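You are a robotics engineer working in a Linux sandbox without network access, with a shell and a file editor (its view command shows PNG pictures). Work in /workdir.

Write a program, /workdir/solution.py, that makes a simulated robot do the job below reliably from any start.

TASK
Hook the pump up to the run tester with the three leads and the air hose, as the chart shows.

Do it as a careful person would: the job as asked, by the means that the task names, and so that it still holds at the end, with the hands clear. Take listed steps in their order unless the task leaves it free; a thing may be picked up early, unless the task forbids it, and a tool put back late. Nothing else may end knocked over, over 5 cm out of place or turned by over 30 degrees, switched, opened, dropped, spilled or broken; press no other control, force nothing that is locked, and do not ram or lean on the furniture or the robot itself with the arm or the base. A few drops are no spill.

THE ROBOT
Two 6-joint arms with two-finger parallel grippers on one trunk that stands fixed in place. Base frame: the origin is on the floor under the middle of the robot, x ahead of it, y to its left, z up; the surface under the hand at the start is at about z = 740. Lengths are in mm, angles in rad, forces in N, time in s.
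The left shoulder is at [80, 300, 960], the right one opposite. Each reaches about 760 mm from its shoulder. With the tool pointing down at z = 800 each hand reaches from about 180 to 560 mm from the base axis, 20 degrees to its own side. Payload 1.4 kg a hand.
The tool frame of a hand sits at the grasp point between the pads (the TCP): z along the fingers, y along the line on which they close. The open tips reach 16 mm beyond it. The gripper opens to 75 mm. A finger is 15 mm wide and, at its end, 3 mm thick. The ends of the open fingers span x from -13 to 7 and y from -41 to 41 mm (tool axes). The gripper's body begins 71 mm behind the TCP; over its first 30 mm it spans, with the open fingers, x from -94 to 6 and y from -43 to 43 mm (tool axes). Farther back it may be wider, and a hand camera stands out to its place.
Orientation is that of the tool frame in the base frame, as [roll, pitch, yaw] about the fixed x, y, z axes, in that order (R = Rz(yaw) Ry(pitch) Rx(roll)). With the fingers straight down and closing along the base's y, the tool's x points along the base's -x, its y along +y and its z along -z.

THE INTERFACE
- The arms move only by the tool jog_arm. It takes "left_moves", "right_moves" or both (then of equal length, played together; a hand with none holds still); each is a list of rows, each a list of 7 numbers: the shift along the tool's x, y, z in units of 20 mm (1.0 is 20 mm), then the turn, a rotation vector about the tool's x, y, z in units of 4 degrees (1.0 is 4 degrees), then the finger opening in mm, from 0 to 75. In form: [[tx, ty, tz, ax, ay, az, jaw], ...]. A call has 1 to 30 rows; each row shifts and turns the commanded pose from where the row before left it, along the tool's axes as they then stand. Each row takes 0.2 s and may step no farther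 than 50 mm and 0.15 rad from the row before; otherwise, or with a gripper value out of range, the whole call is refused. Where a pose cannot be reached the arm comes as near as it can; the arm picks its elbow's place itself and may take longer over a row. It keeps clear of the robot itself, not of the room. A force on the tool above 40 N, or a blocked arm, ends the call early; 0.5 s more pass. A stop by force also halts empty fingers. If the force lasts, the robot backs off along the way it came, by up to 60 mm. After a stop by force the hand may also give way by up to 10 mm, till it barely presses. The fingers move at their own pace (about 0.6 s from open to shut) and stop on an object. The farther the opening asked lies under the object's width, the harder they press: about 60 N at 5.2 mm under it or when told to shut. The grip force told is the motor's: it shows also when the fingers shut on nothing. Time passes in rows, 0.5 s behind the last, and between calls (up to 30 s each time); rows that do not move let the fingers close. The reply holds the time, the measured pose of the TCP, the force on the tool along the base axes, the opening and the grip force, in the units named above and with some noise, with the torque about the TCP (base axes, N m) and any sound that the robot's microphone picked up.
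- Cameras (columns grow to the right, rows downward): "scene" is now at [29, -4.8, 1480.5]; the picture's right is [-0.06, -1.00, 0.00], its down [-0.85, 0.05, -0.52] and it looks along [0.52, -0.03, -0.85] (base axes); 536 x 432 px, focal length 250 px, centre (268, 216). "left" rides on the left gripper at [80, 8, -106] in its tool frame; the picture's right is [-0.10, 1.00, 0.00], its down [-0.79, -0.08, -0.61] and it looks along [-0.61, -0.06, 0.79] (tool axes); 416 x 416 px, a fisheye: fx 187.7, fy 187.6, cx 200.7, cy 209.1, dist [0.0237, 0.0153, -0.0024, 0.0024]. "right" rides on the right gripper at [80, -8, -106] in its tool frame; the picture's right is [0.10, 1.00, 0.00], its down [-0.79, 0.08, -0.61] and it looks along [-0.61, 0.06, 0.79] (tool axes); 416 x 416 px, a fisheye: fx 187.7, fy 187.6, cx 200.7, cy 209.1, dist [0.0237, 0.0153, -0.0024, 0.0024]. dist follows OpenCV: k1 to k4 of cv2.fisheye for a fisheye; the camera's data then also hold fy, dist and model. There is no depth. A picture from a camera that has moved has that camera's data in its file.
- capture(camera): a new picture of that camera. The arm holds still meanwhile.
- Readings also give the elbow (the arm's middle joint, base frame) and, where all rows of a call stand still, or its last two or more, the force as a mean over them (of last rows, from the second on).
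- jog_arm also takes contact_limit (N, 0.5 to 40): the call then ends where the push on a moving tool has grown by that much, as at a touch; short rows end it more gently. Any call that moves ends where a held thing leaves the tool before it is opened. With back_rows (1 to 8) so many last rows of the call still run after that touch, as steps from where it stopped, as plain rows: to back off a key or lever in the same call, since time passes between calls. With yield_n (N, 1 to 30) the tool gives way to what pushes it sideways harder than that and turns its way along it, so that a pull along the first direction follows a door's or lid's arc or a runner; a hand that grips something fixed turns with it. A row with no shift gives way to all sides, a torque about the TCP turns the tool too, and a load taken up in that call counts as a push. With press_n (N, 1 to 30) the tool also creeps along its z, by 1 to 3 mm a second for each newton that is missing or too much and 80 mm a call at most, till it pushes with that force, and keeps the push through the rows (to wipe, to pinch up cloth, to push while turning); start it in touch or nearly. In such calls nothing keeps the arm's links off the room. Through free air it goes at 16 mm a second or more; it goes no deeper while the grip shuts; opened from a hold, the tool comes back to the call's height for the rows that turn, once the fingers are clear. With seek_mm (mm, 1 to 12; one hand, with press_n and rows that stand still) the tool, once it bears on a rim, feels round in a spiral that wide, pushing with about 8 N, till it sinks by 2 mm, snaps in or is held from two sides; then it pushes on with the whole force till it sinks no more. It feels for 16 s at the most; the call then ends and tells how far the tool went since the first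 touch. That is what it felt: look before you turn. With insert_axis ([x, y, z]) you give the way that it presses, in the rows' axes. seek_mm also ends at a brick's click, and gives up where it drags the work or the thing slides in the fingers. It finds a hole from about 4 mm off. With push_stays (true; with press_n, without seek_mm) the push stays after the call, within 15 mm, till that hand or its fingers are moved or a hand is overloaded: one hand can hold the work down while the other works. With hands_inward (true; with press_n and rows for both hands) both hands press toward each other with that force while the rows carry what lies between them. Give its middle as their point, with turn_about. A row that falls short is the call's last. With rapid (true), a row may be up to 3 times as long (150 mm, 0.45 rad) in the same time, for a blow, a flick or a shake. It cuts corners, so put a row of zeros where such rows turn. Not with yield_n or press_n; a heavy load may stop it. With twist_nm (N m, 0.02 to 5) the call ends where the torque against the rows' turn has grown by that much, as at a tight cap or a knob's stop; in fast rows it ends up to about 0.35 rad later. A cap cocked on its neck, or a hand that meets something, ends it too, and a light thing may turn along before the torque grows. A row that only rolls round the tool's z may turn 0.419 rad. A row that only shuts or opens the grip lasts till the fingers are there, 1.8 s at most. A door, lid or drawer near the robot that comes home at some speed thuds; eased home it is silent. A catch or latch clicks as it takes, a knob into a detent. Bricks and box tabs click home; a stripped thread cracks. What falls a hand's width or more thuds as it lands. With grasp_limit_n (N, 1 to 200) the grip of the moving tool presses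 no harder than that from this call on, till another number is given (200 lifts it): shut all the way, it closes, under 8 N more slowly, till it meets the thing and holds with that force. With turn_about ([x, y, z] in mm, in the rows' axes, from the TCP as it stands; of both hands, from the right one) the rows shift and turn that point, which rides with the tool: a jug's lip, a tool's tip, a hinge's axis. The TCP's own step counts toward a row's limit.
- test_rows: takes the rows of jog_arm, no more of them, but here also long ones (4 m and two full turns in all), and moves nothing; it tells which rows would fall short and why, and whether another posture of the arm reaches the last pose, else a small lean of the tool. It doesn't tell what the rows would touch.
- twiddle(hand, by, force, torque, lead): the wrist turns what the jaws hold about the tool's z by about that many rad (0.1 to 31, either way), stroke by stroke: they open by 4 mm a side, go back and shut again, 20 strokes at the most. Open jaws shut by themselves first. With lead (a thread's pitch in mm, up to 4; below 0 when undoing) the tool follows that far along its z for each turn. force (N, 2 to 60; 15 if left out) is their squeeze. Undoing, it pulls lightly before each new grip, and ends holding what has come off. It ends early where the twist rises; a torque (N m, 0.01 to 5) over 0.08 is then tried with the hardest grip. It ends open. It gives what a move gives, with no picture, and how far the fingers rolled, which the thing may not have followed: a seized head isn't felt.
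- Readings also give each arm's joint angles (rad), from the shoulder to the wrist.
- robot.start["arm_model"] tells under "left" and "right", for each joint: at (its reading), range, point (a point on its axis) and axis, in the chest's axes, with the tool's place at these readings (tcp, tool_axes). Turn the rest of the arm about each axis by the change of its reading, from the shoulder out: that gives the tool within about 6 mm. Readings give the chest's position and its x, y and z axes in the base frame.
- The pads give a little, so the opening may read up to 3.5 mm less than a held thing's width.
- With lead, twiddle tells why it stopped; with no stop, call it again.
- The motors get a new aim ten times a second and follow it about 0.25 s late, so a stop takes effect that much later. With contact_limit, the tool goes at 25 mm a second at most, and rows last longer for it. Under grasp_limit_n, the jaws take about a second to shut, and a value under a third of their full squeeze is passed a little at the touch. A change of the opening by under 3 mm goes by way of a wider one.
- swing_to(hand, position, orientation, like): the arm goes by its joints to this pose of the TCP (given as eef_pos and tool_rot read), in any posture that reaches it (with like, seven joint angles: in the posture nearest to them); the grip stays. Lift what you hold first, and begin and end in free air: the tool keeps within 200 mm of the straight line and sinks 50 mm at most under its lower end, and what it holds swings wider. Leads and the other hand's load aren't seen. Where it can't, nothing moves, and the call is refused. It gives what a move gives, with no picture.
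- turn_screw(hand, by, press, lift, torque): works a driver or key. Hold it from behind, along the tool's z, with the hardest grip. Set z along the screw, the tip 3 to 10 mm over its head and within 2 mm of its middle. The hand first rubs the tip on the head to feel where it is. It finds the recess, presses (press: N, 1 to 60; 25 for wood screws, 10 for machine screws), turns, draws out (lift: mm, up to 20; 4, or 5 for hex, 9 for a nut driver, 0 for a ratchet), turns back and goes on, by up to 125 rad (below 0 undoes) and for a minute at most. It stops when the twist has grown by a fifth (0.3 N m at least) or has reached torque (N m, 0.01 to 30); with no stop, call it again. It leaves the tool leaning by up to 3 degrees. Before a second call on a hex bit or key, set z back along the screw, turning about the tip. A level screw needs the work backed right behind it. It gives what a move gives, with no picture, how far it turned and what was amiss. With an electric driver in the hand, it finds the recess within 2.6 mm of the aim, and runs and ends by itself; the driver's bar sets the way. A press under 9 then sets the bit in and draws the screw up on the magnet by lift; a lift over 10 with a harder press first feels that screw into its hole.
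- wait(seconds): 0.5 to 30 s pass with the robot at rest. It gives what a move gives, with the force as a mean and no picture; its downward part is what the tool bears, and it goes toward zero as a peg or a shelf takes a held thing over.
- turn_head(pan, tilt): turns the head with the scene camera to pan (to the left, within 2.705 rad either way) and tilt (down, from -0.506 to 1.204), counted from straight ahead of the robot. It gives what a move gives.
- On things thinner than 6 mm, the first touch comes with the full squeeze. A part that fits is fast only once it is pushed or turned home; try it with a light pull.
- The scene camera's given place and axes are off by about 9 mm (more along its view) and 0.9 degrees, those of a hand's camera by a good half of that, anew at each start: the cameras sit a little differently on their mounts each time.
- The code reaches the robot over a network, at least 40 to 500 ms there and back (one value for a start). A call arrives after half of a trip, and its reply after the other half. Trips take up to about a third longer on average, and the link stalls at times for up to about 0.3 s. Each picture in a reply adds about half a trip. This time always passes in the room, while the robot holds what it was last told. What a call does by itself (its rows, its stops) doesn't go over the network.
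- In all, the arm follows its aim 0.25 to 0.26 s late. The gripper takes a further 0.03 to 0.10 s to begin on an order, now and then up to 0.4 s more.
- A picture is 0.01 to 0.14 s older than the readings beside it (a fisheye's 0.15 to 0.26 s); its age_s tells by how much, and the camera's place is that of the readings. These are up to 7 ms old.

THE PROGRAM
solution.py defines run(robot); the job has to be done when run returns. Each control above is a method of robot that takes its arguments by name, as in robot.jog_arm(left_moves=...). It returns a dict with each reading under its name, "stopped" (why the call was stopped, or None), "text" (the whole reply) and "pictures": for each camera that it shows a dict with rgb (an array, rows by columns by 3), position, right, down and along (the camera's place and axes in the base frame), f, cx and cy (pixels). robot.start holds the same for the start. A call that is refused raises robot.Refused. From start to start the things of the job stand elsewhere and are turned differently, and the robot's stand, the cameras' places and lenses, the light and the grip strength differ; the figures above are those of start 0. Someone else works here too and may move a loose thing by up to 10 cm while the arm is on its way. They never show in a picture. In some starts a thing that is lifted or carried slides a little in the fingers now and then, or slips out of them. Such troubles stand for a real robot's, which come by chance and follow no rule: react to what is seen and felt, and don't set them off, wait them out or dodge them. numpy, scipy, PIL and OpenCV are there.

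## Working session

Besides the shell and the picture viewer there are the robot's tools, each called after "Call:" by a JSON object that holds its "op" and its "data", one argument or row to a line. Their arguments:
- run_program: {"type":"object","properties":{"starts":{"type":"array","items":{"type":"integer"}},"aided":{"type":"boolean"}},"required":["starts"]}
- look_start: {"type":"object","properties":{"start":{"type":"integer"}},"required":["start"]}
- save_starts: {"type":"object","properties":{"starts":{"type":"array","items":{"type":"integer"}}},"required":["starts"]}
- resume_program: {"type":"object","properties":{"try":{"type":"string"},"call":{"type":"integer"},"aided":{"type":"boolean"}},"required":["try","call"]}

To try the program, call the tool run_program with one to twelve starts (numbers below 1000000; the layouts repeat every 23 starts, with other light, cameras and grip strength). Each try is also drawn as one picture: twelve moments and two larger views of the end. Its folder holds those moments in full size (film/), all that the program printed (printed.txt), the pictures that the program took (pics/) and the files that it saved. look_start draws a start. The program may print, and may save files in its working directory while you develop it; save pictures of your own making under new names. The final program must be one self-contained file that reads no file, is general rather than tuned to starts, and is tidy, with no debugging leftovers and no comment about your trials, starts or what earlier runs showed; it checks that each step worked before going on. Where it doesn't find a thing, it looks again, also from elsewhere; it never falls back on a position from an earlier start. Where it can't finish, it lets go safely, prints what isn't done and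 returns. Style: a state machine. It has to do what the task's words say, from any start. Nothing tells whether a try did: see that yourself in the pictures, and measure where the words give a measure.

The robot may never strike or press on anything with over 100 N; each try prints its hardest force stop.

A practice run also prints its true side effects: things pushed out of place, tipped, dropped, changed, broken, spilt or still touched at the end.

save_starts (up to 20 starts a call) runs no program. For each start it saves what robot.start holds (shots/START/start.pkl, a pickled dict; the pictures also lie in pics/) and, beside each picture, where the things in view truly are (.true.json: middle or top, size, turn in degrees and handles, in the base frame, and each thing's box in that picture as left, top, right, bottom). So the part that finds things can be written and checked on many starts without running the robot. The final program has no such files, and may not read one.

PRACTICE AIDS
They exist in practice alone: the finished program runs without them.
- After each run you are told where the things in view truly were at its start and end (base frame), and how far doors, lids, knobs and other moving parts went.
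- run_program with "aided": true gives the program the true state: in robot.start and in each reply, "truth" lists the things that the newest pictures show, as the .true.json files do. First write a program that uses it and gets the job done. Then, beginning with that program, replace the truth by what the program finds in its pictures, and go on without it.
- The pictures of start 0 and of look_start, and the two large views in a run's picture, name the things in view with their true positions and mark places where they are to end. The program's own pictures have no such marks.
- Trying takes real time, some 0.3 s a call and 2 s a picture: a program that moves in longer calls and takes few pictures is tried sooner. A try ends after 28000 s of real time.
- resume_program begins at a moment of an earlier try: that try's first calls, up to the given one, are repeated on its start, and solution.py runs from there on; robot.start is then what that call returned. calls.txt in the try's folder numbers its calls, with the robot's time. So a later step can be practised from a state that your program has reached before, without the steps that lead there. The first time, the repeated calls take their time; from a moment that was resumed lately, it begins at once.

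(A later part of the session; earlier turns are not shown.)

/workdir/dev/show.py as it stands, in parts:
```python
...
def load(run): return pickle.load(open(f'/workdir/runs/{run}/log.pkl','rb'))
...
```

```bash
cd /workdir; for s in 9 16 5 21; do echo "== $s"; grep -n -B6 -A6 "force on the tool" runs/027_start$s/out.txt | cut -c1-330; done; cat dev/trace_job.py
```

```text
== 9
8-== inspect #59 t=117 real=282 air hose
9-  plan move right cost 73 plug [466.3 -112.0 748.0 | 55.0 0.0 0.0] open 30 lean 49 gx -24.1 -> [450.0 -210.0 748.0 | 60.0 0.0 0.0]
10-   true d [-16.4   1.8  -1. ] z 747.0 yaw -36.0 tilt 90
11-== pick #62 t=132 real=305 air hose
12-   came [ 3.9 -1.3  3.6]
13-   came [0.6 0.8 0.6]
14:   < 66 jog_arm {'contact_limit': 7} ["stopped in row 9 (right hand): the force on the tool changed by as much as was asked; the commanded pose now lies on the row's line, as far along as the tool got"]
15-  touch [-1.9  0.7 -6.1] [ 0.1 -0.1 -0. ]
16-  pressed [-2.2  0.3 -6.8]
17-  grip (0,) 14.4 50.5 [-4.2  0.7 -8.7] [-1.7, -1.0, 4.8]
18-  opening 14.4 grasp [-24.1 4.1 12.6 | -160.4 45.9 -153.7]
19-== lift #68 t=150 real=328 air hose
20-== lay_down #70 t=153 real=339 air hose
21:   < 73 jog_arm {'contact_limit': 7} ["stopped in row 6 (right hand): the force on the tool changed by as much as was asked; the commanded pose now lies on the row's line, as far along as the tool got"]
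22-  touch [-0.9  2.9 -8.5] [-0.4 -0.1  0.1]
23-== get_clear #73 t=162 real=368 air hose
24-== survey #75 t=165 real=372 air hose
25-  aim air hose [456.4 -204.3 748.0 | 44.0 0.0 0.0] right
26-== inspect #77 t=170 real=390 air hose
27-  plan plug right cost -5 plug [453.9 -207.1 748.0 | 45.0 0.0 0.0] open 31 lean 49 gx -24.1 -> FLOW
28-   true d [-8.4  2.6 -1. ] z 747.0 yaw -47.0 tilt 90
29-== pick #79 t=179 real=402 air hose
30-   came [-0.  -1.2 -1.8]
31:   < 82 jog_arm {'contact_limit': 7} ["stopped in row 7 (right hand): the force on the tool changed by as much as was asked; the commanded pose now lies on the row's line, as far along as the tool got"]
32-  touch [-1.3 -0.2 -3.7] [-0.3 -0.1  0.4]
33-  pressed [-1.7 -0.6 -4.3]
34-  grip (0,) 13.5 51.5 [-0.3 -2.4 -4.3] [1.0, -0.3, 5.1]
35-  opening 13.5 grasp [-26.0 0.0 7.8 | 180.0 48.6 180.0]
36-== lift #84 t=192 real=419 air hose
37-== bring #86 t=195 real=429 air hose
--
57-== inspect #100 t=222 real=508 air hose
58-  plan plug left cost -6 plug [435.6 -96.4 748.0 | 0.0 0.0 0.0] open 31 lean 49 gx -24.1 -> OUT
59-   true d [-15.6   3.4   0. ] z 748.0 yaw -89.0 tilt 90
60-== pick #103 t=235 real=529 air hose
61-   came [ 3.7  4.4 -0.6]
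62-   came [-0.3  0.5  0.3]
63:   < 107 jog_arm {'contact_limit': 7} ["stopped in row 7 (left hand): the force on the tool changed by as much as was asked; the commanded pose now lies on the row's line, as far along as the tool got"]
64:   < 108 jog_arm {'contact_limit': 7} ["stopped in row 4 (left hand): the force on the tool changed by as much as was asked; the commanded pose now lies on the row's line, as far along as the tool got"]
65-  touch [-0.8 -1.4  5.3] [-0.  -0.3 -0. ]
66-  pressed [-1.6 -0.9  4.1]
67-  grip (0,) 14.0 51.6 [-1.6 -4.   3.8] [-0.5, -0.5, 3.6]
68-  opening 14.0 grasp [-25.7 0.0 7.8 | 180.0 49.0 180.0]
69-== lift #110 t=256 real=559 air hose
70-== bring #112 t=259 real=568 air hose
--
91-== inspect #127 t=288 real=650 purple lead
92-  plan move left cost 87 plug [520.1 408.4 746.5 | -99.0 0.0 0.0] open 27.0 lean 20 gx -17.5 -> [394.0 245.0 746.5 | 60.0 0.0 0.0]
93-   true d [-17.   -1.3  -0.5] z 746.0 yaw -8.0 tilt 90
94-== pick #129 t=297 real=665 purple lead
95-   came [-2.6  0.5 -1.1]
96-   came [-0.7  0.   0.4]
97:   < 133 jog_arm {'contact_limit': 7} ["stopped in row 8 (left hand): the force on the tool changed by as much as was asked; the commanded pose now lies on the row's line, as far along as the tool got"]
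98-  touch [ 0.1 -1.2 -0.9] [-0.3  0.2 -0. ]
99-  pressed [-0.9 -1.8 -3.2]
100-  grip (0,) 11.5 50.6 [-1.7 -1.  -4.8] [0.7, 0.8, 3.9]
101-  opening 11.5 grasp [-17.5 -5.0 15.5 | -6.4 -19.0 -160.9]
102-== lift #135 t=315 real=685 purple lead
103-== lay_down #137 t=318 real=693 purple lead
104:   < 141 jog_arm {'contact_limit': 7} ["stopped in row 6 (left hand): the force on the tool changed by as much as was asked; the commanded pose now lies on the row's line, as far along as the tool got"]
105-  touch [-4.5  3.7 -2.1] [1.2 0.8 0.6]
106-== get_clear #141 t=334 real=741 purple lead
107-== survey #143 t=337 real=750 purple lead
108-  aim purple lead [383.3 239.4 746.5 | 51.0 0.0 0.0] left
109-== inspect #146 t=345 real=766 purple lead
110-  plan plug left cost -8 plug [379.4 232.5 746.5 | 52.0 0.0 0.0] open 28.0 lean 49 gx -24.1 -> Z2
111-   true d [-12.    4.   -0.5] z 746.0 yaw 142.0 tilt 90
112-== pick #148 t=352 real=777 purple lead
113-   came [-0.2  1.7  0.3]
114-   came [-2.2 -0.2 -1.8]
115-   came [ 1.2 -0.2  0.5]
116:   < 153 jog_arm {'contact_limit': 7} ["stopped in row 8 (left hand): the force on the tool changed by as much as was asked; the commanded pose now lies on the row's line, as far along as the tool got"]
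117-  touch [ 0.9 -0.4 -1.6] [-0.3 -0.6  0.2]
118-  pressed [ 0.3  0.2 -2. ]
119-  grip (0,) 10.8 50.9 [-0.7 -0.2 -2.1] [0.2, 0.0, 4.6]
120-  opening 10.8 grasp [-24.7 0.0 9.2 | 180.0 49.2 180.0]
121-== lift #155 t=371 real=796 purple lead
122-== bring #157 t=375 real=804 purple lead
--
142-== inspect #171 t=402 real=898 purple lead
143-  plan move left cost 83 plug [599.6 414.3 746.5 | 35.0 0.0 0.0] open 27.0 lean 25 gx -18.8 -> [478.0 385.0 746.5 | -30.0 0.0 0.0]
144-   true d [-11.8   4.6  -0.5] z 746.0 yaw 125.0 tilt 90
145-== pick #173 t=409 real=910 purple lead
146-   came [3.4 1.6 2.3]
147-   came [-0.4 -1.1  0.3]
148:   < 177 jog_arm {'contact_limit': 7} ["stopped in row 7 (left hand): the force on the tool changed by as much as was asked; the commanded pose now lies on the row's line, as far along as the tool got"]
149-  touch [-1.8 -1.6  0.2] [-0.2  0.5 -0.1]
150-  pressed [-2.3 -1.7 -0.6]
151-  grip (0,) 11.4 50.9 [-3.8 -1.5 -2.5] [-1.5, 0.7, 3.4]
152-  opening 11.4 grasp [-18.8 4.9 15.2 | -171.8 23.7 -160.3]
153-== lift #179 t=428 real=931 purple lead
154-== lay_down #181 t=431 real=941 purple lead
155:   < 184 jog_arm {'contact_limit': 7} ["stopped in row 6 (left hand): the force on the tool changed by as much as was asked; the commanded pose now lies on the row's line, as far along as the tool got"]
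156-  touch [ 1.6  2.2 -2.7] [-0.3 -0.6 -0.1]
157-== get_clear #184 t=440 real=969 purple lead
158-== survey #186 t=443 real=975 purple lead
159-  aim purple lead [493.1 386.3 746.5 | -24.0 0.0 0.0] left
160-== inspect #188 t=447 real=988 purple lead
161-  plan plug left cost -0 plug [469.5 375.8 746.5 | -27.0 0.0 0.0] open 28.0 lean 49 gx -24.1 -> START
162-   true d [ 6.2  6.8 -0.5] z 746.0 yaw 63.0 tilt 90
163-== pick #190 t=454 real=998 purple lead
164-   came [-3.2  0.2 -1.4]
165-   came [-0.8 -0.   0.4]
166:   < 194 jog_arm {'contact_limit': 7} ["stopped in row 5 (left hand): the force on the tool changed by as much as was asked; the commanded pose now lies on the row's line, as far along as the tool got"]
167:   < 195 jog_arm {'contact_limit': 7} ["stopped in row 3 (left hand): the force on the tool changed by as much as was asked; the commanded pose now lies on the row's line, as far along as the tool got"]
168-  touch [-1.3 -1.6  4.5] [ 0.3  0.  -0.5]
169-  pressed [-7.7 -1.8 -0.9]
170-  grip (0,) 0.0 36.7 [-7.9 -1.7 -1.1] [-0.4, -0.9, 1.5]
171-pick: the fingers shut to 0.0 mm
172-== get_clear #197 t=471 real=1024 purple lead
173-== survey #199 t=474 real=1028 purple lead
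174-  aim purple lead [494.1 387.5 746.5 | -23.0 0.0 0.0] left
175-== inspect #201 t=478 real=1041 purple lead
176-  plan plug left cost 45 plug [490.8 381.9 746.5 | -26.0 0.0 0.0] open 28.0 lean 49 gx -24.1 -> START
177-   true d [-14.    0.8  -0.5] z 746.0 yaw 64.0 tilt 90
178-== pick #203 t=487 real=1053 purple lead
179-   came [-0.8 -1.4 -0. ]
180:   < 206 jog_arm {'contact_limit': 7} ["stopped in row 7 (left hand): the force on the tool changed by as much as was asked; the commanded pose now lies on the row's line, as far along as the tool got"]
181-  touch [-0.9 -1.5 -0.8] [ 0.2 -0.4 -0.1]
182-  pressed [-1.7 -1.1 -1.1]
183-  grip (0,) 11.5 51.0 [-1.2  1.3 -1.7] [-0.5, -0.4, 3.5]
184-  opening 11.5 grasp [-25.7 0.0 9.3 | 180.0 48.9 180.0]
185-== lift #208 t=503 real=1068 purple lead
186-== bring #210 t=506 real=1078 purple lead
--
206-  plan move left cost 44 plug [363.8 319.1 746.5 | -117.0 0.0 0.0] open 27.0 lean 20 gx -17.5 -> [394.0 280.0 746.5 | 60.0 0.0 0.0]
207-   true d [-17.2  -4.8  -0.5] z 746.0 yaw -26.0 tilt 90
208-== pick #227 t=552 real=1198 red lead
209-   came [2.9 0.8 0.6]
210-   came [-0.5  2.1 -0.7]
211-   came [-1.2 -0.8 -0.7]
212:   < 233 jog_arm {'contact_limit': 7} ["stopped in row 9 (left hand): the force on the tool changed by as much as was asked; the commanded pose now lies on the row's line, as far along as the tool got"]
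213-  touch [-0.9 -0.3 -0.8] [-0.1  0.3 -0.1]
214-  pressed [-0.4  0.2 -1.6]
215-  grip (0,) 11.0 51.1 [-0.7  0.7 -1.5] [-0.4, -0.6, 3.8]
216-  opening 11.0 grasp [-17.5 0.0 11.3 | -0.0 -20.0 180.0]
217-== lift #235 t=577 real=1229 red lead
218-== lay_down #237 t=580 real=1239 red lead
219:   < 241 jog_arm {'contact_limit': 7} ["stopped in row 6 (left hand): the force on the tool changed by as much as was asked; the commanded pose now lies on the row's line, as far along as the tool got"]
220-  touch [ 0.4  2.  -1.3] [0.3 0.4 0.5]
221-== get_clear #241 t=595 real=1287 red lead
222-== survey #243 t=598 real=1294 red lead
223-  aim red lead [395.8 291.2 746.5 | 45.0 0.0 0.0] left
224-== inspect #246 t=606 real=1314 red lead
225-  plan plug left cost -9 plug [390.6 284.7 746.5 | 44.0 0.0 0.0] open 28.0 lean 49 gx -24.1 -> U1
226-   true d [-11.    2.6   0.5] z 747.0 yaw 134.0 tilt 89
227-== pick #248 t=616 real=1326 red lead
228-   came [0.4 0.7 0.2]
229:   < 251 jog_arm {'contact_limit': 7} ["stopped in row 8 (left hand): the force on the tool changed by as much as was asked; the commanded pose now lies on the row's line, as far along as the tool got"]
230-  touch [-0.8  0.6 -1.5] [ 0.1 -0.5  0.1]
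231-  pressed [-1.2  0.  -1.6]
232-  grip (0,) 11.2 50.7 [-1.3  0.2 -1.6] [0.2, 1.6, 5.2]
233-  opening 11.2 grasp [-24.9 0.0 9.2 | 180.0 49.3 180.0]
234-== lift #253 t=628 real=1341 red lead
235-== bring #255 t=632 real=1351 red lead
--
255-  aim red lead [294.3 357.5 746.5 | 114.0 0.0 0.0] left
256-== inspect #270 t=660 real=1431 red lead
257-  plan move left cost 45 plug [290.5 353.7 746.5 | 113.0 0.0 0.0] open 27.0 lean 0 gx -12.0 -> [394.0 420.0 746.5 | 30.0 0.0 0.0]
258-   true d [-11.2   0.3  -0.5] z 746.0 yaw -156.0 tilt 90
259-== pick #272 t=668 real=1445 red lead
260-   came [-0.8  0.2 -0.6]
261:   < 275 jog_arm {'contact_limit': 7} ["stopped in row 8 (left hand): the force on the tool changed by as much as was asked; the commanded pose now lies on the row's line, as far along as the tool got"]
262-  touch [-2.1 -1.  -1.7] [-0.4  0.3 -0.3]
263-  pressed [-2.6 -0.8 -2. ]
264-  grip (0,) 10.8 51.0 [-1.   0.3 -1.6] [0.4, 0.0, 3.2]
265-  opening 10.8 grasp [-12.0 0.0 9.5 | 180.0 0.0 180.0]
266-== lift #277 t=682 real=1461 red lead
267-== lay_down #279 t=685 real=1470 red lead
268:   < 282 jog_arm {'contact_limit': 7} ["stopped in row 6 (left hand): the force on the tool changed by as much as was asked; the commanded pose now lies on the row's line, as far along as the tool got"]
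269-  touch [-2.5 -3.8 -0. ] [0.2 0.6 0.2]
270-== get_clear #282 t=695 real=1493 red lead
271-== survey #284 t=698 real=1496 red lead
272-  aim red lead [392.2 426.3 746.5 | 58.0 0.0 0.0] left
273-== inspect #286 t=700 real=1507 red lead
274-  plan plug left cost 1 plug [386.9 419.9 746.5 | 57.0 0.0 0.0] open 28.0 lean 49 gx -24.1 -> LINE
275-   true d [-11.4   1.2  -0.5] z 746.0 yaw 147.0 tilt 90
276-== pick #288 t=707 real=1515 red lead
277-   came [-0.2  1.9 -1.4]
278-   came [-0.5  0.1  0.6]
279:   < 292 jog_arm {'contact_limit': 7} ["stopped in row 7 (left hand): the force on the tool changed by as much as was asked; the commanded pose now lies on the row's line, as far along as the tool got"]
280-  touch [-2.3 -0.  -1. ] [-0.6 -0.6  0.2]
281-  pressed [-2.5 -1.2 -1.4]
282-  grip (0,) 11.1 51.6 [-2.3 -1.9 -1.1] [-0.3, -0.5, 2.7]
283-  opening 11.1 grasp [-26.9 0.0 9.3 | 180.0 49.0 180.0]
284-== lift #294 t=721 real=1527 red lead
285-== bring #296 t=724 real=1534 red lead
--
304-  aim blue lead [259.8 -30.3 746.5 | 119.0 0.0 0.0] right
305-== inspect #311 t=758 real=1613 blue lead
306-  plan plug right cost -4 plug [263.4 -30.9 746.5 | 119.0 0.0 0.0] open 28.0 lean 49 gx -24.1 -> NEUTRAL
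307-   true d [-16.2  -1.6  -0.5] z 746.0 yaw 30.0 tilt 90
308-== pick #313 t=767 real=1626 blue lead
309-   came [ 0.4 -0.6 -0.2]
310:   < 316 jog_arm {'contact_limit': 7} ["stopped in row 8 (right hand): the force on the tool changed by as much as was asked; the commanded pose now lies on the row's line, as far along as the tool got"]
311-  touch [-0.3 -0.4 -1. ] [-0.1 -0.5  0.1]
312-  pressed [-0.1 -1.1 -1.3]
313-  grip (0,) 10.9 50.6 [ 0.7 -0.9 -1.3] [2.0, -1.1, 4.5]
314-  opening 10.9 grasp [-25.2 0.0 9.3 | 180.0 49.1 180.0]
315-== lift #318 t=780 real=1636 blue lead
316-== bring #320 t=783 real=1642 blue lead
--
343-   < 341 jog_arm {} ["right hand out of reach, approached as far as the arm can: row 1 (row 1: the arm would meet the robot's body; short by 10.0 mm and 0.035 rad)"]
344-  pressed [-1.7 -0.7  1.9]
345-  grip (0,) 11.2 50.9 [-0.9 -0.3  2. ] [0.2, -0.2, -0.2]
346-  opening 11.2 grasp [-12.0 0.0 9.5 | -0.0 0.0 180.0]
347-== lift #342 t=845 real=1750 blue lead
348-== lay_down #344 t=849 real=1758 blue lead
349:   < 348 jog_arm {'contact_limit': 7} ["stopped in row 6 (right hand): the force on the tool changed by as much as was asked; the commanded pose now lies on the row's line, as far along as the tool got"]
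350-  touch [-2.2  2.1  2.5] [-0.2 -0.  -0.2]
351-== get_clear #348 t=863 real=1800 blue lead
352-== survey #350 t=866 real=1807 blue lead
353-  aim blue lead [384.3 -2.6 746.5 | -67.0 0.0 0.0] left
354-== inspect #353 t=875 real=1820 blue lead
355-  plan plug left cost -8 plug [388.6 -3.1 746.5 | -57.0 0.0 0.0] open 28.0 lean 49 gx -24.1 -> U2
356-   true d [-17.1  -1.    3.5] z 750.0 yaw -142.0 tilt 69
357-== pick #356 t=886 real=1836 blue lead
358-   came [ 2.6  2.5 -0.1]
359-   came [-0.   0.5 -0.1]
360:   < 360 jog_arm {'contact_limit': 7} ["stopped in row 7 (left hand): the force on the tool changed by as much as was asked; the commanded pose now lies on the row's line, as far along as the tool got"]
361-  touch [ 0.2 -0.3  1.6] [-0.1 -0.1 -0. ]
362-  pressed [-0.3  1.   1.1]
363-  grip (0,) 11.0 51.1 [-0.7  0.8  1. ] [-0.1, 0.0, 4.0]
364-  opening 11.0 grasp [-25.2 0.0 9.3 | 180.0 48.7 180.0]
365-== lift #362 t=902 real=1855 blue lead
366-== bring #364 t=905 real=1866 blue lead
--
507-   #458 bear [-0.9  0.8 -1.5] 0 -> [-4.5 3.8 -10.7 | -0.2 1.3 0.2] [-3.0, 0.4, -0.7] 11.0 []
508-== withdraw #458 t=1059 real=2384 blue lead
509-withdraw: the plug does not go home
510-== set_aside #459 t=1060 real=2391 blue lead
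511-  aside [394.0 -175.0 746.5 | -60.0 0.0 0.0]
512-== lay_down #459 t=1060 real=2391 blue lead
513:   < 462 jog_arm {'contact_limit': 7} ["stopped in row 4 (left hand): the force on the tool changed by as much as was asked; the commanded pose now lies on the row's line, as far along as the tool got"]
< truncated lines 236-1460 >
....  -0. ] [-0.5 -0.   0.6]
197-  pressed [-2.8 -1.3 -1. ]
198-  grip (0,) 10.8 54.1 [-0.3 -1.3 -1. ] [0.2, -1.8, 5.1]
199-  opening 10.8 grasp [-25.3 0.0 9.3 | 180.0 48.5 180.0]
200-== lift #212 t=574 real=1178 blue lead
201-== bring #214 t=578 real=1187 blue lead
--
235-  aim blue lead [384.9 -58.9 746.5 | 122.0 0.0 0.0] right
236-== inspect #238 t=638 real=1321 blue lead
237-  plan move right cost 34 plug [382.2 -53.0 746.5 | 120.0 0.0 0.0] open 27.0 lean 0 gx -12.0 -> [394.0 0.0 746.5 | 0.0 0.0 0.0]
238-   true d [ 0.8  5.4 -0.5] z 746.0 yaw 32.0 tilt 90
239-== pick #241 t=653 real=1343 blue lead
240-   came [-0.1 -0.8  0.5]
241:   < 244 jog_arm {'contact_limit': 7} ["stopped in row 8 (right hand): the force on the tool changed by as much as was asked; the commanded pose now lies on the row's line, as far along as the tool got"]
242-  touch [-0.7 -1.5  0.5] [-0.5  0.   0. ]
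243-  pressed [-1.7 -1.2  0.1]
244-  grip (0,) 11.1 55.0 [-0.3  0.2 -0.3] [0.2, -0.4, 2.8]
245-  opening 11.1 grasp [-12.0 0.0 9.5 | 180.0 0.0 180.0]
246-== lift #246 t=669 real=1360 blue lead
247-== lay_down #248 t=673 real=1370 blue lead
248:   < 251 jog_arm {'contact_limit': 7} ["stopped in row 5 (right hand): the force on the tool changed by as much as was asked; the commanded pose now lies on the row's line, as far along as the tool got"]
249-  touch [-4.6  0.1  0.9] [ 0.4  0.8 -0.3]
250-== get_clear #251 t=684 real=1407 blue lead
251-== survey #253 t=687 real=1419 blue lead
252-  aim blue lead [398.5 -3.1 746.5 | 16.0 0.0 0.0] left
253-== inspect #255 t=693 real=1434 blue lead
254-  plan plug left cost 85 plug [396.3 -4.3 746.5 | 12.0 0.0 0.0] open 28.0 lean 49 gx -24.1 -> U2
255-   true d [-1.6  9.8 -0.5] z 746.0 yaw -78.0 tilt 90
256-== pick #257 t=706 real=1462 blue lead
257-   came [-0.8  1.9 -0.8]
258-   came [-0.1 -0.9 -1. ]
259:   < 261 jog_arm {'contact_limit': 7} ["stopped in row 8 (left hand): the force on the tool changed by as much as was asked; the commanded pose now lies on the row's line, as far along as the tool got"]
260-  touch [4.3 0.7 3.9] [-0.3 -1.6 -0.4]
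261-  pressed [3.2 0.8 2. ]
262-  grip (0,) 11.2 54.9 [2.7 0.9 2. ] [0.9, -1.2, 3.3]
263-  opening 11.2 grasp [-21.2 0.0 9.1 | 180.0 50.1 180.0]
264-== lift #263 t=730 real=1492 blue lead
265-== bring #265 t=734 real=1501 blue lead
266:   < 266 jog_arm {} ['stopped in row 19 (left hand): the force on the tool passed its limit at 40 N (the readings are from after the stop); the commanded pose is now the measured one']
267:bring: stopped in row 19 (left hand): the force on the tool passed its limit at 40 N (the readings are from after the stop); the commanded pose is now the measured one
268-== set_aside #266 t=739 real=1512 blue lead
269-  aside [394.0 -105.0 746.5 | -60.0 0.0 0.0]
270-== lay_down #266 t=739 real=1512 blue lead
271-lay_down: the arm fell short
272-== put_down #267 t=743 real=1522 blue lead
273:   < 270 jog_arm {'contact_limit': 7} ["stopped in row 8 (left hand): the force on the tool changed by as much as was asked; the commanded pose now lies on the row's line, as far along as the tool got"]
274:   < 271 jog_arm {'contact_limit': 7} ["stopped in row 4 (left hand): the force on the tool changed by as much as was asked; the commanded pose now lies on the row's line, as far along as the tool got"]
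275-  touch [ 8.3 -6.6  6. ] [-0.9 -3.7  0.6]
276-== get_clear #271 t=750 real=1542 blue lead
277-== survey #273 t=753 real=1552 blue lead
278-  aim blue lead [377.9 -4.6 746.5 | -76.0 0.0 0.0] right
279-== inspect #275 t=758 real=1574 blue lead
280-  plan move right cost 31 plug [371.7 1.2 746.5 | -80.0 0.0 0.0] open 27.0 lean 0 gx -12.0 -> [394.0 -105.0 746.5 | -60.0 0.0 0.0]
281-   true d [ 4.4  1.  -0.5] z 746.0 yaw 12.0 tilt 90
282-== pick #277 t=772 real=1596 blue lead
283-   came [ 1.6 -1.2  0.7]
284-   came [ 0.2 -1.5  1.6]
285:   < 282 jog_arm {'contact_limit': 7} ["stopped in row 9 (right hand): the force on the tool changed by as much as was asked; the commanded pose now lies on the row's line, as far along as the tool got"]
286-  touch [-1.2  0.1  1.5] [-0.1  0.4  0.1]
287-  pressed [-1.7  0.1  0.3]
288-  grip (0,) 10.9 54.9 [-0.9  0.8  0.2] [-0.9, -1.4, 3.8]
289-  opening 10.9 grasp [-12.0 0.0 9.5 | -0.0 0.0 180.0]
290-== lift #284 t=798 real=1619 blue lead
291-== lay_down #286 t=802 real=1628 blue lead
292:   < 289 jog_arm {'contact_limit': 7} ["stopped in row 5 (right hand): the force on the tool changed by as much as was asked; the commanded pose now lies on the row's line, as far along as the tool got"]
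293-  touch [-0.9  1.2  0.5] [ 0.2 -0.3 -0.2]
294-== get_clear #289 t=809 real=1647 blue lead
295-== survey #291 t=813 real=1651 blue lead
296-  aim blue lead [405.0 -109.3 746.5 | -57.0 0.0 0.0] left
297-== inspect #294 t=821 real=1664 blue lead
298-  plan plug left cost -10 plug [405.4 -104.2 746.5 | -60.0 0.0 0.0] open 28.0 lean 49 gx -24.1 -> U2
299-   true d [-2.4  4.8 -0.5] z 746.0 yaw -149.0 tilt 90
300-== pick #297 t=834 real=1679 blue lead
301-   came [ 2.8  2.2 -1.5]
302-   came [-0.8  0.1 -2. ]
303:   < 301 jog_arm {'contact_limit': 7} ["stopped in row 6 (left hand): the force on the tool changed by as much as was asked; the commanded pose now lies on the row's line, as far along as the tool got"]
304:   < 302 jog_arm {'contact_limit': 7} ["stopped in row 4 (left hand): the force on the tool changed by as much as was asked; the commanded pose now lies on the row's line, as far along as the tool got"]
305-  touch [-0.6 -2.6  4.8] [-0.1 -0.5  0. ]
306-  pressed [-0.9 -1.4  3.8]
307-  grip (0,) 10.8 55.0 [-3.4 -2.8  3.9] [0.0, -0.3, 5.4]
308-  opening 10.8 grasp [-23.4 0.0 9.3 | 180.0 49.2 180.0]
309-== lift #304 t=854 real=1695 blue lead
310-== bring #306 t=858 real=1704 blue lead
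--
331-== inspect #321 t=893 real=1783 red lead
332-  plan move left cost 42 plug [388.9 276.2 746.5 | -113.0 0.0 0.0] open 27.0 lean 0 gx -12.0 -> [394.0 -35.0 746.5 | -60.0 0.0 0.0]
333-   true d [-6.6 -0.2 -0.5] z 746.0 yaw -22.0 tilt 90
334-== pick #323 t=908 real=1802 red lead
335-   came [0.  3.3 0.5]
336-   came [-1.   0.3 -0.6]
337:   < 327 jog_arm {'contact_limit': 7} ["stopped in row 9 (left hand): the force on the tool changed by as much as was asked; the commanded pose now lies on the row's line, as far along as the tool got"]
338-  touch [ 0.9 -0.  -1.4] [ 0.2 -0.2 -0.1]
339-  pressed [ 0.5 -0.8 -1.5]
340-  grip (0,) 11.0 55.1 [ 1.2 -1.3 -1.7] [0.6, 0.1, 3.9]
341-  opening 11.0 grasp [-12.0 0.0 9.5 | 180.0 0.0 180.0]
342-== lift #329 t=925 real=1824 red lead
343-== lay_down #331 t=929 real=1831 red lead
344:   < 334 jog_arm {'contact_limit': 7} ["stopped in row 3 (left hand): the force on the tool changed by as much as was asked; the commanded pose now lies on the row's line, as far along as the tool got"]
345:   < 335 jog_arm {'contact_limit': 7} ["stopped in row 3 (left hand): the force on the tool changed by as much as was asked; the commanded pose now lies on the row's line, as far along as the tool got"]
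346-  touch [-0.7  1.5  3.6] [-0.2  0.4 -0. ]
347-== get_clear #335 t=940 real=1865 red lead
348-== survey #337 t=944 real=1875 red lead
349-  aim red lead [397.4 -37.8 746.5 | -60.0 0.0 0.0] left
350-== inspect #339 t=950 real=1893 red lead
351-  plan plug left cost 35 plug [397.6 -31.9 746.5 | -63.0 0.0 0.0] open 28.0 lean 49 gx -24.1 -> U1
352-   true d [-2.2  3.2 -0.5] z 746.0 yaw 29.0 tilt 90
353-== pick #342 t=966 real=1913 red lead
354-   came [-1.3  1.8 -1.1]
355-   came [ 1.2  0.4 -0. ]
356:   < 346 jog_arm {'contact_limit': 7} ["stopped in row 7 (left hand): the force on the tool changed by as much as was asked; the commanded pose now lies on the row's line, as far along as the tool got"]
357-  touch [-0.9  1.   2. ] [ 0.4  0.  -0.1]
358-  pressed [-1.4  1.8  1.3]
359-  grip (0,) 11.0 55.1 [-1.1  2.3  1.4] [-0.3, 0.8, 3.6]
360-  opening 11.0 grasp [-26.6 0.0 9.3 | 180.0 48.5 180.0]
361-== lift #348 t=987 real=1931 red lead
362-== bring #350 t=991 real=1939 red lead
--
382-== inspect #364 t=1022 real=2012 red lead
383-  plan move left cost 42 plug [311.0 350.9 746.5 | 132.0 0.0 0.0] open 27.0 lean -20 gx -6.5 -> [394.0 385.0 746.5 | 60.0 0.0 0.0]
384-   true d [-11.    6.   -0.5] z 746.0 yaw -136.0 tilt 90
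385-== pick #366 t=1030 real=2024 red lead
386-   came [ 0.5 -2.6 -0.9]
387-   came [ 0.5 -0.1 -1.3]
388:   < 370 jog_arm {'contact_limit': 7} ["stopped in row 7 (left hand): the force on the tool changed by as much as was asked; the commanded pose now lies on the row's line, as far along as the tool got"]
389-  touch [ 0.6 -1.2 -2. ] [-0.4  0.4 -0.2]
390-  pressed [-0.7  0.4 -2.7]
391-  grip (0,) 10.9 55.1 [-0.3  0.1 -2.6] [0.8, 0.3, 2.8]
392-  opening 10.9 grasp [-6.5 0.0 11.3 | 180.0 -20.0 180.0]
393-== lift #372 t=1049 real=2040 red lead
394-== lay_down #374 t=1053 real=2048 red lead
395:   < 377 jog_arm {'contact_limit': 7} ["stopped in row 7 (left hand): the force on the tool changed by as much as was asked; the commanded pose now lies on the row's line, as far along as the tool got"]
396-  touch [-1.9 -4.5  0.7] [ 0.2  1.  -0. ]
397-== get_clear #377 t=1062 real=2076 red lead
398-== survey #379 t=1066 real=2080 red lead
399-  aim red lead [377.1 380.9 746.5 | 80.0 0.0 0.0] left
400-== inspect #381 t=1069 real=2091 red lead
401-  plan plug left cost -1 plug [389.5 385.1 746.5 | 78.0 0.0 0.0] open 28.0 lean 49 gx -24.1 -> LINE
402-   true d [-9.   7.6 -0.5] z 746.0 yaw 169.0 tilt 90
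403-== pick #383 t=1076 real=2100 red lead
404-   came [-0.5  0.3 -0.5]
405:   < 386 jog_arm {'contact_limit': 7} ["stopped in row 8 (left hand): the force on the tool changed by as much as was asked; the commanded pose now lies on the row's line, as far along as the tool got"]
406-  touch [-2.2  1.4 -0.9] [-0.3 -0.7  0.5]
407-  pressed [-2.5  1.3 -1.4]
408-  grip (0,) 10.6 55.4 [-1.5  0.3 -1.6] [0.6, -0.6, 3.7]
409-  opening 10.6 grasp [-24.1 0.0 9.2 | 180.0 49.6 180.0]
410-== lift #388 t=1090 real=2113 red lead
411-== bring #390 t=1094 real=2122 red lead
"dev wrapper: runs core.Job with logging"
from harness import *
import core, copy
from core import *
def slim(v):
    w=copy.copy(v); w.rgb=v.rgb.astype('u1'); w.free=v.free.astype('u1'); return w
class Enough(BaseException): pass
STATES='draw_back find_panels calibrate survey search fish inspect pick lift lay_down bring measure enter push withdraw release set_aside put_down get_clear verify give_up'.split()
def main(robot,limit=2500,patch=None):
    sys.stdout=open('out.txt','w',buffering=1); spy=Spy(robot); log=[]; t0=time.time(); job=Job(spy); cur=['']; last={}
    if patch: patch(job,spy)
    def pl(p): return f"{p.kind} {p.arm.name} cost {p.cost:.0f} plug {pstr(p.handle)} open {p.opening} lean {np.degrees(np.arcsin(p.grasp[0,2])):.0f} gx {p.grasp[0,3]:.1f} -> {pstr(p.target) if p.target is not None else job.lead.labels[p.panel]}" if p else 'None'
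    def true(P):
        c=(P@shift(-12))[:3,3]; T=[t for t in spy.truth if 'plug' in t['name'] and job.lead.name.split()[0].replace('air','hose') in t['name']]
        if not T: return ''
        t=min(T,key=lambda t:np.linalg.norm(np.array(t['centre'])-c))
        return f"true d {np.array(t['centre'])-c} z {t['centre'][2]} yaw {t.get('yaw')} tilt {t.get('tilt')}"
    def wrap(cls,name,after=None,state=False):
        f=getattr(cls,name)
        def g(*a,**k):
            if state and name=='survey' and spy.t>limit: raise Enough()
            if state: cur[0]=name; print(f'== {name} #{spy.n} t={spy.t:.0f} real={time.time()-t0:.0f}',job.lead.name)
            try: r=f(*a,**k)
            except Exception as e:
                if state and not isinstance(e,Setback): traceback.print_exc(file=sys.stdout)
                raise
            if after: after(r,*a)
            return r
        g.__name__=name; setattr(cls,name,g)
    def keep(v,who):
        log.append(dict(tag=cur[0],view=slim(v),who=who,n=spy.n,truth=spy.truth,lead=job.lead.name,plan=job.plan and {k:(job.panels.index(x) if k=='panel' and x else x) for k,x in vars(job.plan).items() if k!='arm'},
             panels=[p.pose for p in job.panels],arms=[dict(camera=a.camera,bias=a.bias,fit=a.fit,pose=a.pose,angles=a.angles,balance=a.balance,opening=a.opening) for a in job.arms],plugged=[[job.panels.index(p) for p in l.plugged] for l in job.leads],failures=job.planner and list(job.planner.failures)))
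    wrap(Arm,'look',lambda r,s:keep(r,s.name)); wrap(Job,'look_over',lambda r,s:keep(r,'scene'))
    after=dict(
      calibrate=lambda r,s:[print(' ',a.name,len(a.sightings),a.fit,pstr(p.pose),np.abs(a.tip_errors()).max(1),'misfit %.1f'%np.abs(a.misfit()).max()) for a,p in zip(s.arms,s.panels)],
      survey=lambda r,s:r==s.inspect and print('  aim',s.lead.name,pstr(s.aim[1]),s.aim[0].name),
      search=lambda r,s:r==s.inspect and print('  aim',s.lead.name,pstr(s.aim[1]),s.aim[0].name),
      inspect=lambda r,s:(print('  plan',pl(s.plan)),print('  ',true(s.plan.handle))), fish=lambda r,s:print('  plan',pl(s.plan)),
      pick=lambda r,s:print('  opening',s.plan.arm.opening,'grasp',pstr(s.plan.grasp)),
      set_aside=lambda r,s:s.plan.target is not None and print('  aside',pstr(s.plan.target)),
      measure=lambda r,s:print('  socket',pstr(s.socket),'d',(s.socket-s.lead.socket(s.plan.panel))[:3,3],true(s.held())))
    for n in STATES: wrap(Job,n,after.get(n),True)
    wrap(core,'seat_of',lambda r,*a:print('  held','None' if r is None else 'z%.1f/p%.0f'%((r@shift(-12))[2,3],rotvec(r)[1])))
    wrap(Panel,'align',lambda r,*a:cur[0]=='measure' and print('  match %.2f'%r[1]))
    wrap(Arm,'touch_down',lambda r,s,goal:(last.update(goal=goal),print('  touch',(s.pose-goal)[:3,3],rotvec(inv(goal)@s.pose))))
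    wrap(Arm,'press',lambda r,s,*a:cur[0]=='pick' and print('  pressed',(s.pose-last['goal'])[:3,3]))
    wrap(Arm,'grip',lambda r,s,*a:cur[0]=='pick' and print('  grip',a,s.opening,spy.last[s.name+'_grasp_force'],(s.pose-last['goal'])[:3,3],spy.last[s.name+'_force']))
    wrap(Arm,'approach',lambda r,s,g,w:print('   settled',pstr(inv(job.socket)@job.held())) if cur[0]=='enter' else print('   came',(s.pose-g)[:3,3]))
    wrap(Job,'bear',lambda r,s,sh,F=0:print('   #%d bear'%spy.n,np.array(sh),F,'->',pstr(inv(job.socket)@job.held()),spy.last[s.plan.arm.name+'_force'],s.plan.arm.opening,s.plan.arm.sounds))
    try: job.run()
    except Enough: print('time cap')
    except Exception: traceback.print_exc(file=sys.stdout)
    finally:
        msg=f"real {time.time()-t0:.0f} t {spy.t:.0f} calls {spy.n} pics {spy.npic} plugged {[len(l.plugged) for l in job.leads]} setbacks {[l.setbacks for l in job.leads]} rounds {job.rounds}"
        print(msg); pickle.dump(log,open('log.pkl','wb')); pickle.dump(({a:b for a,b in robot.start.items() if a!='pictures'},spy.log),open('calls.pkl','wb')); sys.stdout.close(); sys.stdout=sys.__stdout__; print(msg)
```

```bash
cd /workdir; for s in 9 16 5; do echo "== $s"; grep -n -B7 -A3 "passed its limit" runs/027_start$s/out.txt | cut -c1-200 | head -24; done; ls runs/027_start9; cat dev/harness.py | head -50
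```

```text
== 9
526-   < 479 jog_arm {'contact_limit': 7} ["stopped in row 5 (left hand): the force on the tool changed by as much as was asked; the commanded pose now lies on the row's line, as far along as the tool
527-  touch [ 3.8 -6.2  6.3] [ 0.1 -2.1  0.5]
528-  pressed [ 3.6 -3.9  4. ]
529-  grip (0,) 11.1 50.8 [ 2.3 -4.5  3.8] [-1.1, 1.5, 4.3]
530-  opening 11.1 grasp [-19.1 0.0 9.1 | 180.0 50.3 180.0]
531-== lift #481 t=1134 real=2556 blue lead
532-== bring #483 t=1137 real=2569 blue lead
533:   < 484 jog_arm {} ['stopped in row 18 (left hand): the force on the tool passed its limit at 181 N (the readings are from after the stop); the commanded pose is now the measured one']
534:bring: stopped in row 18 (left hand): the force on the tool passed its limit at 181 N (the readings are from after the stop); the commanded pose is now the measured one
535-== set_aside #484 t=1142 real=2585 blue lead
536-  aside [394.0 -210.0 746.5 | -60.0 0.0 0.0]
537-== lay_down #484 t=1142 real=2585 blue lead
== 16
180-   < 204 jog_arm {'contact_limit': 7} ["stopped in row 9 (left hand): the force on the tool changed by as much as was asked; the commanded pose now lies on the row's line, as far along as the tool
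181-   < 205 jog_arm {'contact_limit': 7} ["stopped in row 7 (left hand): the force on the tool changed by as much as was asked; the commanded pose now lies on the row's line, as far along as the tool
182-  touch [ 8.9 -4.6  3.5] [ 1.7 -2.5 -1.1]
183-  pressed [ 6.7 -5.6  1.3]
184-  grip (0,) 13.6 55.8 [ 8.  -7.2  1.3] [1.4, 0.3, 3.0]
185-  opening 13.6 grasp [-23.2 0.0 7.5 | 180.0 50.8 180.0]
186-== lift #207 t=553 real=1193 air hose
187:   < 208 jog_arm {} ['stopped in row 5 (left hand): the force on the tool passed its limit at 149 N (the readings are from after the stop); the commanded pose is now the measured one']
188:lift: stopped in row 5 (left hand): the force on the tool passed its limit at 149 N (the readings are from after the stop); the commanded pose is now the measured one
189-== get_clear #208 t=555 real=1203 air hose
190-== survey #210 t=558 real=1208 air hose
191-  aim air hose [389.7 -0.4 748.0 | 29.0 0.0 0.0] left
== 5
527-  opening 13.5 grasp [-25.6 0.0 7.8 | 180.0 48.5 180.0]
528-== lift #516 t=1460 real=2687 air hose
529-== bring #518 t=1463 real=2696 air hose
530-bring: the arm fell short
531-== set_aside #519 t=1468 real=2709 air hose
532-  aside [394.0 -70.0 748.0 | -60.0 0.0 0.0]
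533-== lay_down #519 t=1468 real=2710 air hose
534:   < 521 jog_arm {} ['stopped in row 6 (left hand): the force on the tool passed its limit at 49 N (the readings are from after the stop); the commanded pose is now the measured one']
535:lay_down: stopped in row 6 (left hand): the force on the tool passed its limit at 49 N (the readings are from after the stop); the commanded pose is now the measured one
536-== put_down #521 t=1474 real=2729 air hose
537-   < 524 jog_arm {'contact_limit': 7} ["stopped in row 4 (left hand): the force on the tool changed by as much as was asked; the commanded pose now lies on the row's line, as far along as the tool
538-   < 525 jog_arm {'contact_limit': 7} ["stopped in row 3 (left hand): the force on the tool changed by as much as was asked; the commanded pose now lies on the row's line, as far along as the tool
calls.pkl
calls.txt
film
film.png
log.pkl
out.txt
pics
printed.txt
solution.py
import os; os.environ['OPENBLAS_NUM_THREADS']='1'
import sys,pickle,warnings,time,traceback; warnings.simplefilter('ignore')
import numpy as np
np.set_printoptions(suppress=True,linewidth=220,precision=1)
def pstr(T):
    from scipy.spatial.transform import Rotation
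    return f"[{T[0,3]:.1f} {T[1,3]:.1f} {T[2,3]:.1f} | {' '.join('%.1f'%a for a in Rotation.from_matrix(T[:3,:3]).as_euler('ZYX',degrees=True))}]"
class Spy:
    def __init__(s,robot):
        s.robot=robot; s.start=robot.start; s.Refused=robot.Refused; s.log=[]; s.n=0; s.truth={}; s.eat(robot.start); s.npic=0; s.t=0
    def eat(s,r):
        if r.get('truth'): s.truth=r['truth']
    def __getattr__(s,k):
        f=getattr(s.robot,k)
        def g(**kw):
            r=f(**kw); s.last=r; s.n+=1; s.eat(r); s.t=r.get('t',s.t)
            if k=='capture': s.npic+=1
            s.log.append((k,kw,{a:b for a,b in r.items() if a not in ('pictures','truth')}))
            extra=[l for l in r['text'].split('\n') if not l.startswith(('t:','left_','right_','chest','head','left joints allow','right joints allow','stops so far'))]
            if k!='capture' and (r['stopped'] or extra): print('   <',s.n,k,{a:b for a,b in kw.items() if 'moves' not in a},extra)
            return r
        return g
def tri(spy,name):
    return [t for t in spy.truth if t['name']==name]
```

```bash
cd /workdir; cat > dev/t60.py <<'E'
import sys,pickle,numpy as np
from core import *
np.set_printoptions(suppress=True,linewidth=220,precision=2)
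run=sys.argv[1]; arm=sys.argv[2]; lo,hi=int(sys.argv[3]),int(sys.argv[4])
st,log=pickle.load(open(f'../runs/{run}/calls.pkl','rb'))
for n in range(lo,hi+1):
    k,kw,r=log[n-1]
    rows=kw.get(arm+'_moves')
    if k=='capture': print(n,'capture'); continue
    print(n,k,len(rows) if rows else None,{a:b for a,b in kw.items() if 'moves' not in a},'t',r['t'],'pos',r[arm+'_eef_pos'],'rot',np.degrees(r[arm+'_tool_rot']),'q',r[arm+'_joint angles'],'F',r[arm+'_force'],'elb',r[arm+'_elbow'],(r['stopped'] or '')[:40])
print(st['arm_model'][arm])
E
cd dev; python3 t60.py 027_start9 left 474 486 | cut -c1-900; python3 t60.py 027_start16 left 198 210 | cut -c1-330;  python3 t60.py 027_start21 left 256 268 | cut -c1-330
```

```text
474 capture
475 jog_arm 26 {} t 1121.5 pos [384.1, -132.9, 789.7] rot [-175.33   45.21  113.56] q [0.857, 0.799, 0.0, 1.658, -0.065, 1.278, -0.222] F [0.1, -0.3, 1.4] elb [199.0, 143.5, 1144.6] 
476 jog_arm 11 {} t 1124.3 pos [391.7, -135.8, 774.7] rot [-174.47   48.7   114.48] q [0.841, 0.845, 0.0, 1.691, -0.199, 1.253, -0.208] F [-1.3, 1.4, 2.0] elb [205.0, 136.5, 1138.1] 
477 jog_arm 12 {} t 1127.3 pos [386.0, -132.1, 764.5] rot [-174.52   46.18  114.71] q [0.848, 0.86, 0.0, 1.681, -0.162, 1.267, -0.209] F [0.6, 0.4, 2.4] elb [205.8, 138.1, 1130.3] 
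478 jog_arm 9 {'contact_limit': 7} t 1129.5 pos [388.4, -136.2, 751.8] rot [-174.47   47.5   114.42] q [0.848, 0.902, 0.0, 1.677, -0.223, 1.26, -0.209] F [-0.5, -0.4, 1.1] elb [209.6, 130.1, 1122.9] stopped in row 8 (left hand): the force 
479 jog_arm 6 {'contact_limit': 7} t 1131.2 pos [388.9, -138.0, 751.0] rot [-174.52   47.9   114.31] q [0.848, 0.908, 0.0, 1.676, -0.236, 1.257, -0.209] F [-0.3, 0.8, 0.9] elb [209.6, 131.1, 1122.7] stopped in row 5 (left hand): the force 
480 jog_arm 4 {} t 1132.6 pos [388.6, -135.6, 748.8] rot [-174.81   47.33  114.13] q [0.848, 0.909, 0.0, 1.677, -0.227, 1.262, -0.213] F [-0.7, -0.2, 4.3] elb [210.0, 130.6, 1121.6] 
481 jog_arm 2 {} t 1134.0 pos [387.3, -136.2, 748.7] rot [-174.29   47.1   114.42] q [0.85, 0.909, 0.0, 1.674, -0.22, 1.258, -0.209] F [-1.1, 1.5, 4.3] elb [210.0, 130.6, 1121.6] 
482 jog_arm 5 {} t 1135.7 pos [379.9, -116.6, 756.3] rot [-174.98   47.38  113.9 ] q [0.834, 0.836, 0.0, 1.794, -0.271, 1.253, -0.225] F [0.6, -2.2, 0.0] elb [205.4, 139.4, 1140.0] 
483 jog_arm 5 {} t 1137.3 pos [375.5, -111.1, 793.7] rot [-174.29   46.29  114.48] q [0.833, 0.721, 0.0, 1.801, -0.141, 1.251, -0.223] F [-1.1, 0.2, -1.6] elb [189.6, 158.7, 1158.1] 
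484 jog_arm 27 {} t 1141.5 pos [406.3, 104.0, 864.6] rot [-176.53   47.61  155.33] q [0.506, 0.14, 0.0, 2.372, -0.202, 1.566, 0.051] F [-2.7, 0.8, 0.0] elb [110.6, 271.7, 1221.4] stopped in row 18 (left hand): the force
485 jog_arm 17 {} t 1145.8 pos [326.7, -86.2, 771.5] rot [-176.01   46.01  124.62] q [0.937, 0.637, 0.0, 2.107, -0.403, 1.48, -0.021] F [0.3, 0.3, 0.3] elb [167.4, 157.1, 1171.7] 
486 jog_arm 9 {} t 1148.3 pos [376.4, -182.7, 752.5] rot [-175.78   46.93  123.42] q [0.965, 0.97, 0.0, 1.531, -0.178, 1.48, -0.016] F [0.0, 0.9, 0.9] elb [193.4, 102.8, 1105.6] 
{'at': [0.40928, 0.06301, 0.0, 1.54689, 1.53327, 1.568, 0.40614], 'range': [[-2.58309, 3.01942], [-1.53589, 2.05949], [0.0, 0.0], [0.03491, 3.05433], [-1.53589, 1.53589], [0.03491, 3.10669], [-2.05949, 2.05949]], 'point': [[60.0, 300.0, -40.9], [78.3, 292.0, 0.0], [78.3, 292.0, 0.0], [93.6, 285.4, 263.5], [320.3, 187.1, 313.9], [356.5, 171.4, 239.8], [320.1, 187.1, 204.6]], 'axis': [[0.0, 0.0, -1.0], [0.3979, 0.9174, 0.0], [0.0, 0.0, 0.0], [0.3979, 0.9174, 0.0], [0.3979, 0.9174, 0.0], [0.9174, -0.3979, -0.0014], [0.0024, 0.0019, 1.0]], 'slides': [False, False, False, False, False, False, False], 'tcp': [275.8, 186.9, 73.7], 'tool_axes': [[-1.0, 0.0032, 0.0024], [0.0032, 1.0, -0.0019], [-0.0024, -0.0019, -1.0]]}
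198 capture
199 jog_arm 17 {} t 527.6 pos [362.8, 149.2, 848.4] rot [-179.91    2.29  -89.5 ] q [0.36, 0.316, 0.0, 1.993, 0.845, 1.607, 1.939] F [-0.2, 0.7, 0.5] elb [155.7, 266.7, 1210.1] 
200 capture
201 jog_arm 16 {} t 539.5 pos [361.7, 55.0, 803.7] rot [-178.99   51.22 -136.71] q [0.946, 0.702, 0.0, 1.728, 0.848, 2.457, 1.759] F [0.3, -1.4, 0.4] elb [170.7, 146.7, 1163.0] 
202 jog_arm 10 {} t 542.1 pos [362.4, 53.0, 778.2] rot [-177.9    51.91 -135.68] q [0.953, 0.766, 0.0, 1.74, 0.773, 2.47, 1.773] F [0.4, -0.3, 0.8] elb [179.7, 136.5, 1148.2] 
203 jog_arm 11 {} t 545.0 pos [360.1, 55.2, 777.0] rot [-178.71   51.11 -136.71] q [0.949, 0.756, 0.0, 1.759, 0.756, 2.456, 1.756] F [0.9, 0.8, 2.0] elb [177.8, 137.5, 1151.9] 
204 jog_arm 9 {'contact_limit': 7} t 547.5 pos [368.4, 54.2, 767.9] rot [-176.87   55.12 -135.79] q [0.958, 0.808, 0.0, 1.742, 0.724, 2.525, 1.772] F [-1.0, -0.9, -0.2] elb [178.4, 124.7, 1143.3] stopped in row 9 (left hand): the force 
205 jog_arm 7 {'contact_limit': 7} t 549.8 pos [368.3, 50.3, 762.7] rot [-176.01   53.92 -134.99] q [0.958, 0.815, 0.0, 1.744, 0.7, 2.508, 1.768] F [0.8, 0.8, 0.0] elb [181.4, 125.6, 1139.8] stopped in row 7 (left hand): the force 
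206 jog_arm 3 {} t 551.0 pos [366.2, 49.4, 760.4] rot [-176.59   53.23 -135.5 ] q [0.958, 0.819, 0.0, 1.742, 0.702, 2.494, 1.766] F [0.5, 0.9, 2.9] elb [182.5, 125.3, 1141.1] 
207 jog_arm 2 {} t 552.9 pos [367.4, 47.8, 760.4] rot [-175.5    53.11 -134.3 ] q [0.96, 0.82, 0.0, 1.738, 0.698, 2.494, 1.773] F [1.4, 0.3, 3.0] elb [182.5, 125.3, 1141.1] 
208 jog_arm 5 {} t 554.9 pos [376.0, -7.8, 779.4] rot [-155.27   49.1  -117.8 ] q [1.021, 0.815, 0.0, 1.662, 0.653, 2.505, 1.901] F [0.6, -0.9, 0.8] elb [170.2, 117.7, 1141.5] stopped in row 5 (left hand): the force 
209 jog_arm 2 {} t 556.1 pos [370.9, -1.1, 775.7] rot [-158.48   49.9  -120.61] q [1.021, 0.815, 0.0, 1.674, 0.67, 2.499, 1.89] F [0.7, -0.1, 0.3] elb [170.2, 117.7, 1141.5] 
210 jog_arm 5 {} t 557.8 pos [364.3, 7.6, 814.5] rot [-164.5    50.82 -125.54] q [1.019, 0.73, 0.0, 1.637, 0.846, 2.485, 1.876] F [-0.4, 0.0, 0.0] elb [166.6, 133.3, 1158.1] 
{'at': [0.36425, -0.01187, 0.0, 1.62176, 1.5303, 1.56364, 0.36268], 'range': [[-2.58309, 3.01942], [-1.53589, 2.05949], [0.0, 0.0], [0.03491, 3.05433], [-1.53589, 1.53589], [0.03491, 3.10669], [-2.05949, 2.05949]], 'point': [[60.0, 300.0, -40.9], [78.7, 292.9, 0.0], [78.7, 292.9, 0.0], [75.7, 294.0, 264.0], [306.7, 205.9, 314.4]
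256 jog_arm 25 {} t 705.9 pos [422.4, 73.2, 814.7] rot [ 176.99   -1.6  -119.4 ] q [0.447, 0.785, 0.0, 1.405, 1.005, 1.546, 1.501] F [-0.4, 0.5, 0.0] elb [244.3, 212.8, 1145.3] 
257 capture
258 jog_arm 18 {} t 718.7 pos [376.4, -0.4, 795.8] rot [ 176.24   46.41 -170.23] q [0.958, 0.644, 0.0, 1.852, 0.297, 2.321, 1.018] F [-0.1, -0.3, 1.1] elb [164.2, 153.1, 1169.9] 
259 jog_arm 10 {} t 721.6 pos [373.8, 3.2, 764.4] rot [ 175.1    46.81 -171.72] q [0.962, 0.714, 0.0, 1.892, 0.183, 2.328, 1.0] F [-0.6, 0.4, 0.9] elb [171.0, 141.0, 1160.9] 
260 jog_arm 11 {} t 724.7 pos [374.5, 0.5, 764.2] rot [ 176.3    46.41 -170.51] q [0.96, 0.717, 0.0, 1.883, 0.188, 2.318, 1.012] F [0.2, 0.4, 0.3] elb [169.4, 142.6, 1158.8] 
261 jog_arm 9 {'contact_limit': 7} t 727.1 pos [379.6, 2.8, 751.7] rot [ 175.73   48.19 -170.4 ] q [0.958, 0.761, 0.0, 1.885, 0.133, 2.351, 1.007] F [0.8, -0.9, 0.1] elb [176.7, 133.8, 1149.9] stopped in row 8 (left hand): the force 
262 jog_arm 3 {} t 728.6 pos [379.1, 3.5, 749.8] rot [ 175.78   47.78 -170.51] q [0.956, 0.763, 0.0, 1.888, 0.129, 2.344, 1.005] F [-0.7, -0.5, 4.5] elb [176.3, 135.9, 1151.5] 
263 jog_arm 2 {} t 730.1 pos [378.6, 3.6, 749.9] rot [ 175.73   47.67 -170.4 ] q [0.956, 0.763, 0.0, 1.887, 0.136, 2.342, 1.011] F [0.9, -1.2, 3.3] elb [176.3, 135.9, 1151.5] 
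264 jog_arm 5 {} t 732.0 pos [362.9, -7.2, 762.3] rot [ 179.16   48.93 -167.3 ] q [1.007, 0.719, 0.0, 1.913, 0.161, 2.367, 1.086] F [3.5, -0.7, -0.1] elb [164.9, 136.6, 1160.6] 
265 jog_arm 5 {} t 733.9 pos [359.7, -2.5, 802.3] rot [ 176.47   48.19 -169.48] q [1.007, 0.614, 0.0, 1.883, 0.326, 2.365, 1.084] F [1.9, -0.7, -1.1] elb [151.4, 157.1, 1176.5] 
266 jog_arm 21 {} t 738.7 pos [442.5, 91.3, 860.1] rot [-146.1    43.43  179.62] q [0.346, 0.311, 0.0, 2.258, -0.302, 1.227, 0.258] F [-2.2, -4.6, -2.4] elb [156.3, 264.2, 1209.3] stopped in row 19 (left hand): the force
267 jog_arm 14 {} t 742.7 pos [364.9, 29.1, 776.1] rot [175.33  47.38 122.21] q [0.686, 0.483, 0.0, 2.409, -0.571, 1.415, -0.218] F [1.9, -1.4, 0.5] elb [170.3, 206.3, 1194.2] 
268 jog_arm 2 {} t 744.0 pos [364.8, 29.2, 776.0] rot [175.33  47.38 122.21] q [0.686, 0.483, 0.0, 2.409, -0.571, 1.415, -0.218] F [1.4, -0.8, 0.7] elb [172.4, 206.8, 1192.9] 
{'at': [0.34645, -0.04294, 0.0, 1.653, 1.53135, 1.57341, 0.34208], 'range': [[-2.58309, 3.01942], [-1.53589, 2.05949], [0.0, 0.0], [0.03491, 3.05433], [-1.53589, 1.53589], [0.03491, 3.10669], [-2.05949, 2.05949]], 'point': [[60.0, 300.0, -40.9], [78.8, 293.2, 0.0], [78.8, 293.2, 0.0], [68.2, 297.0, 263.8], [300.7, 213.1, 314.1],
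```

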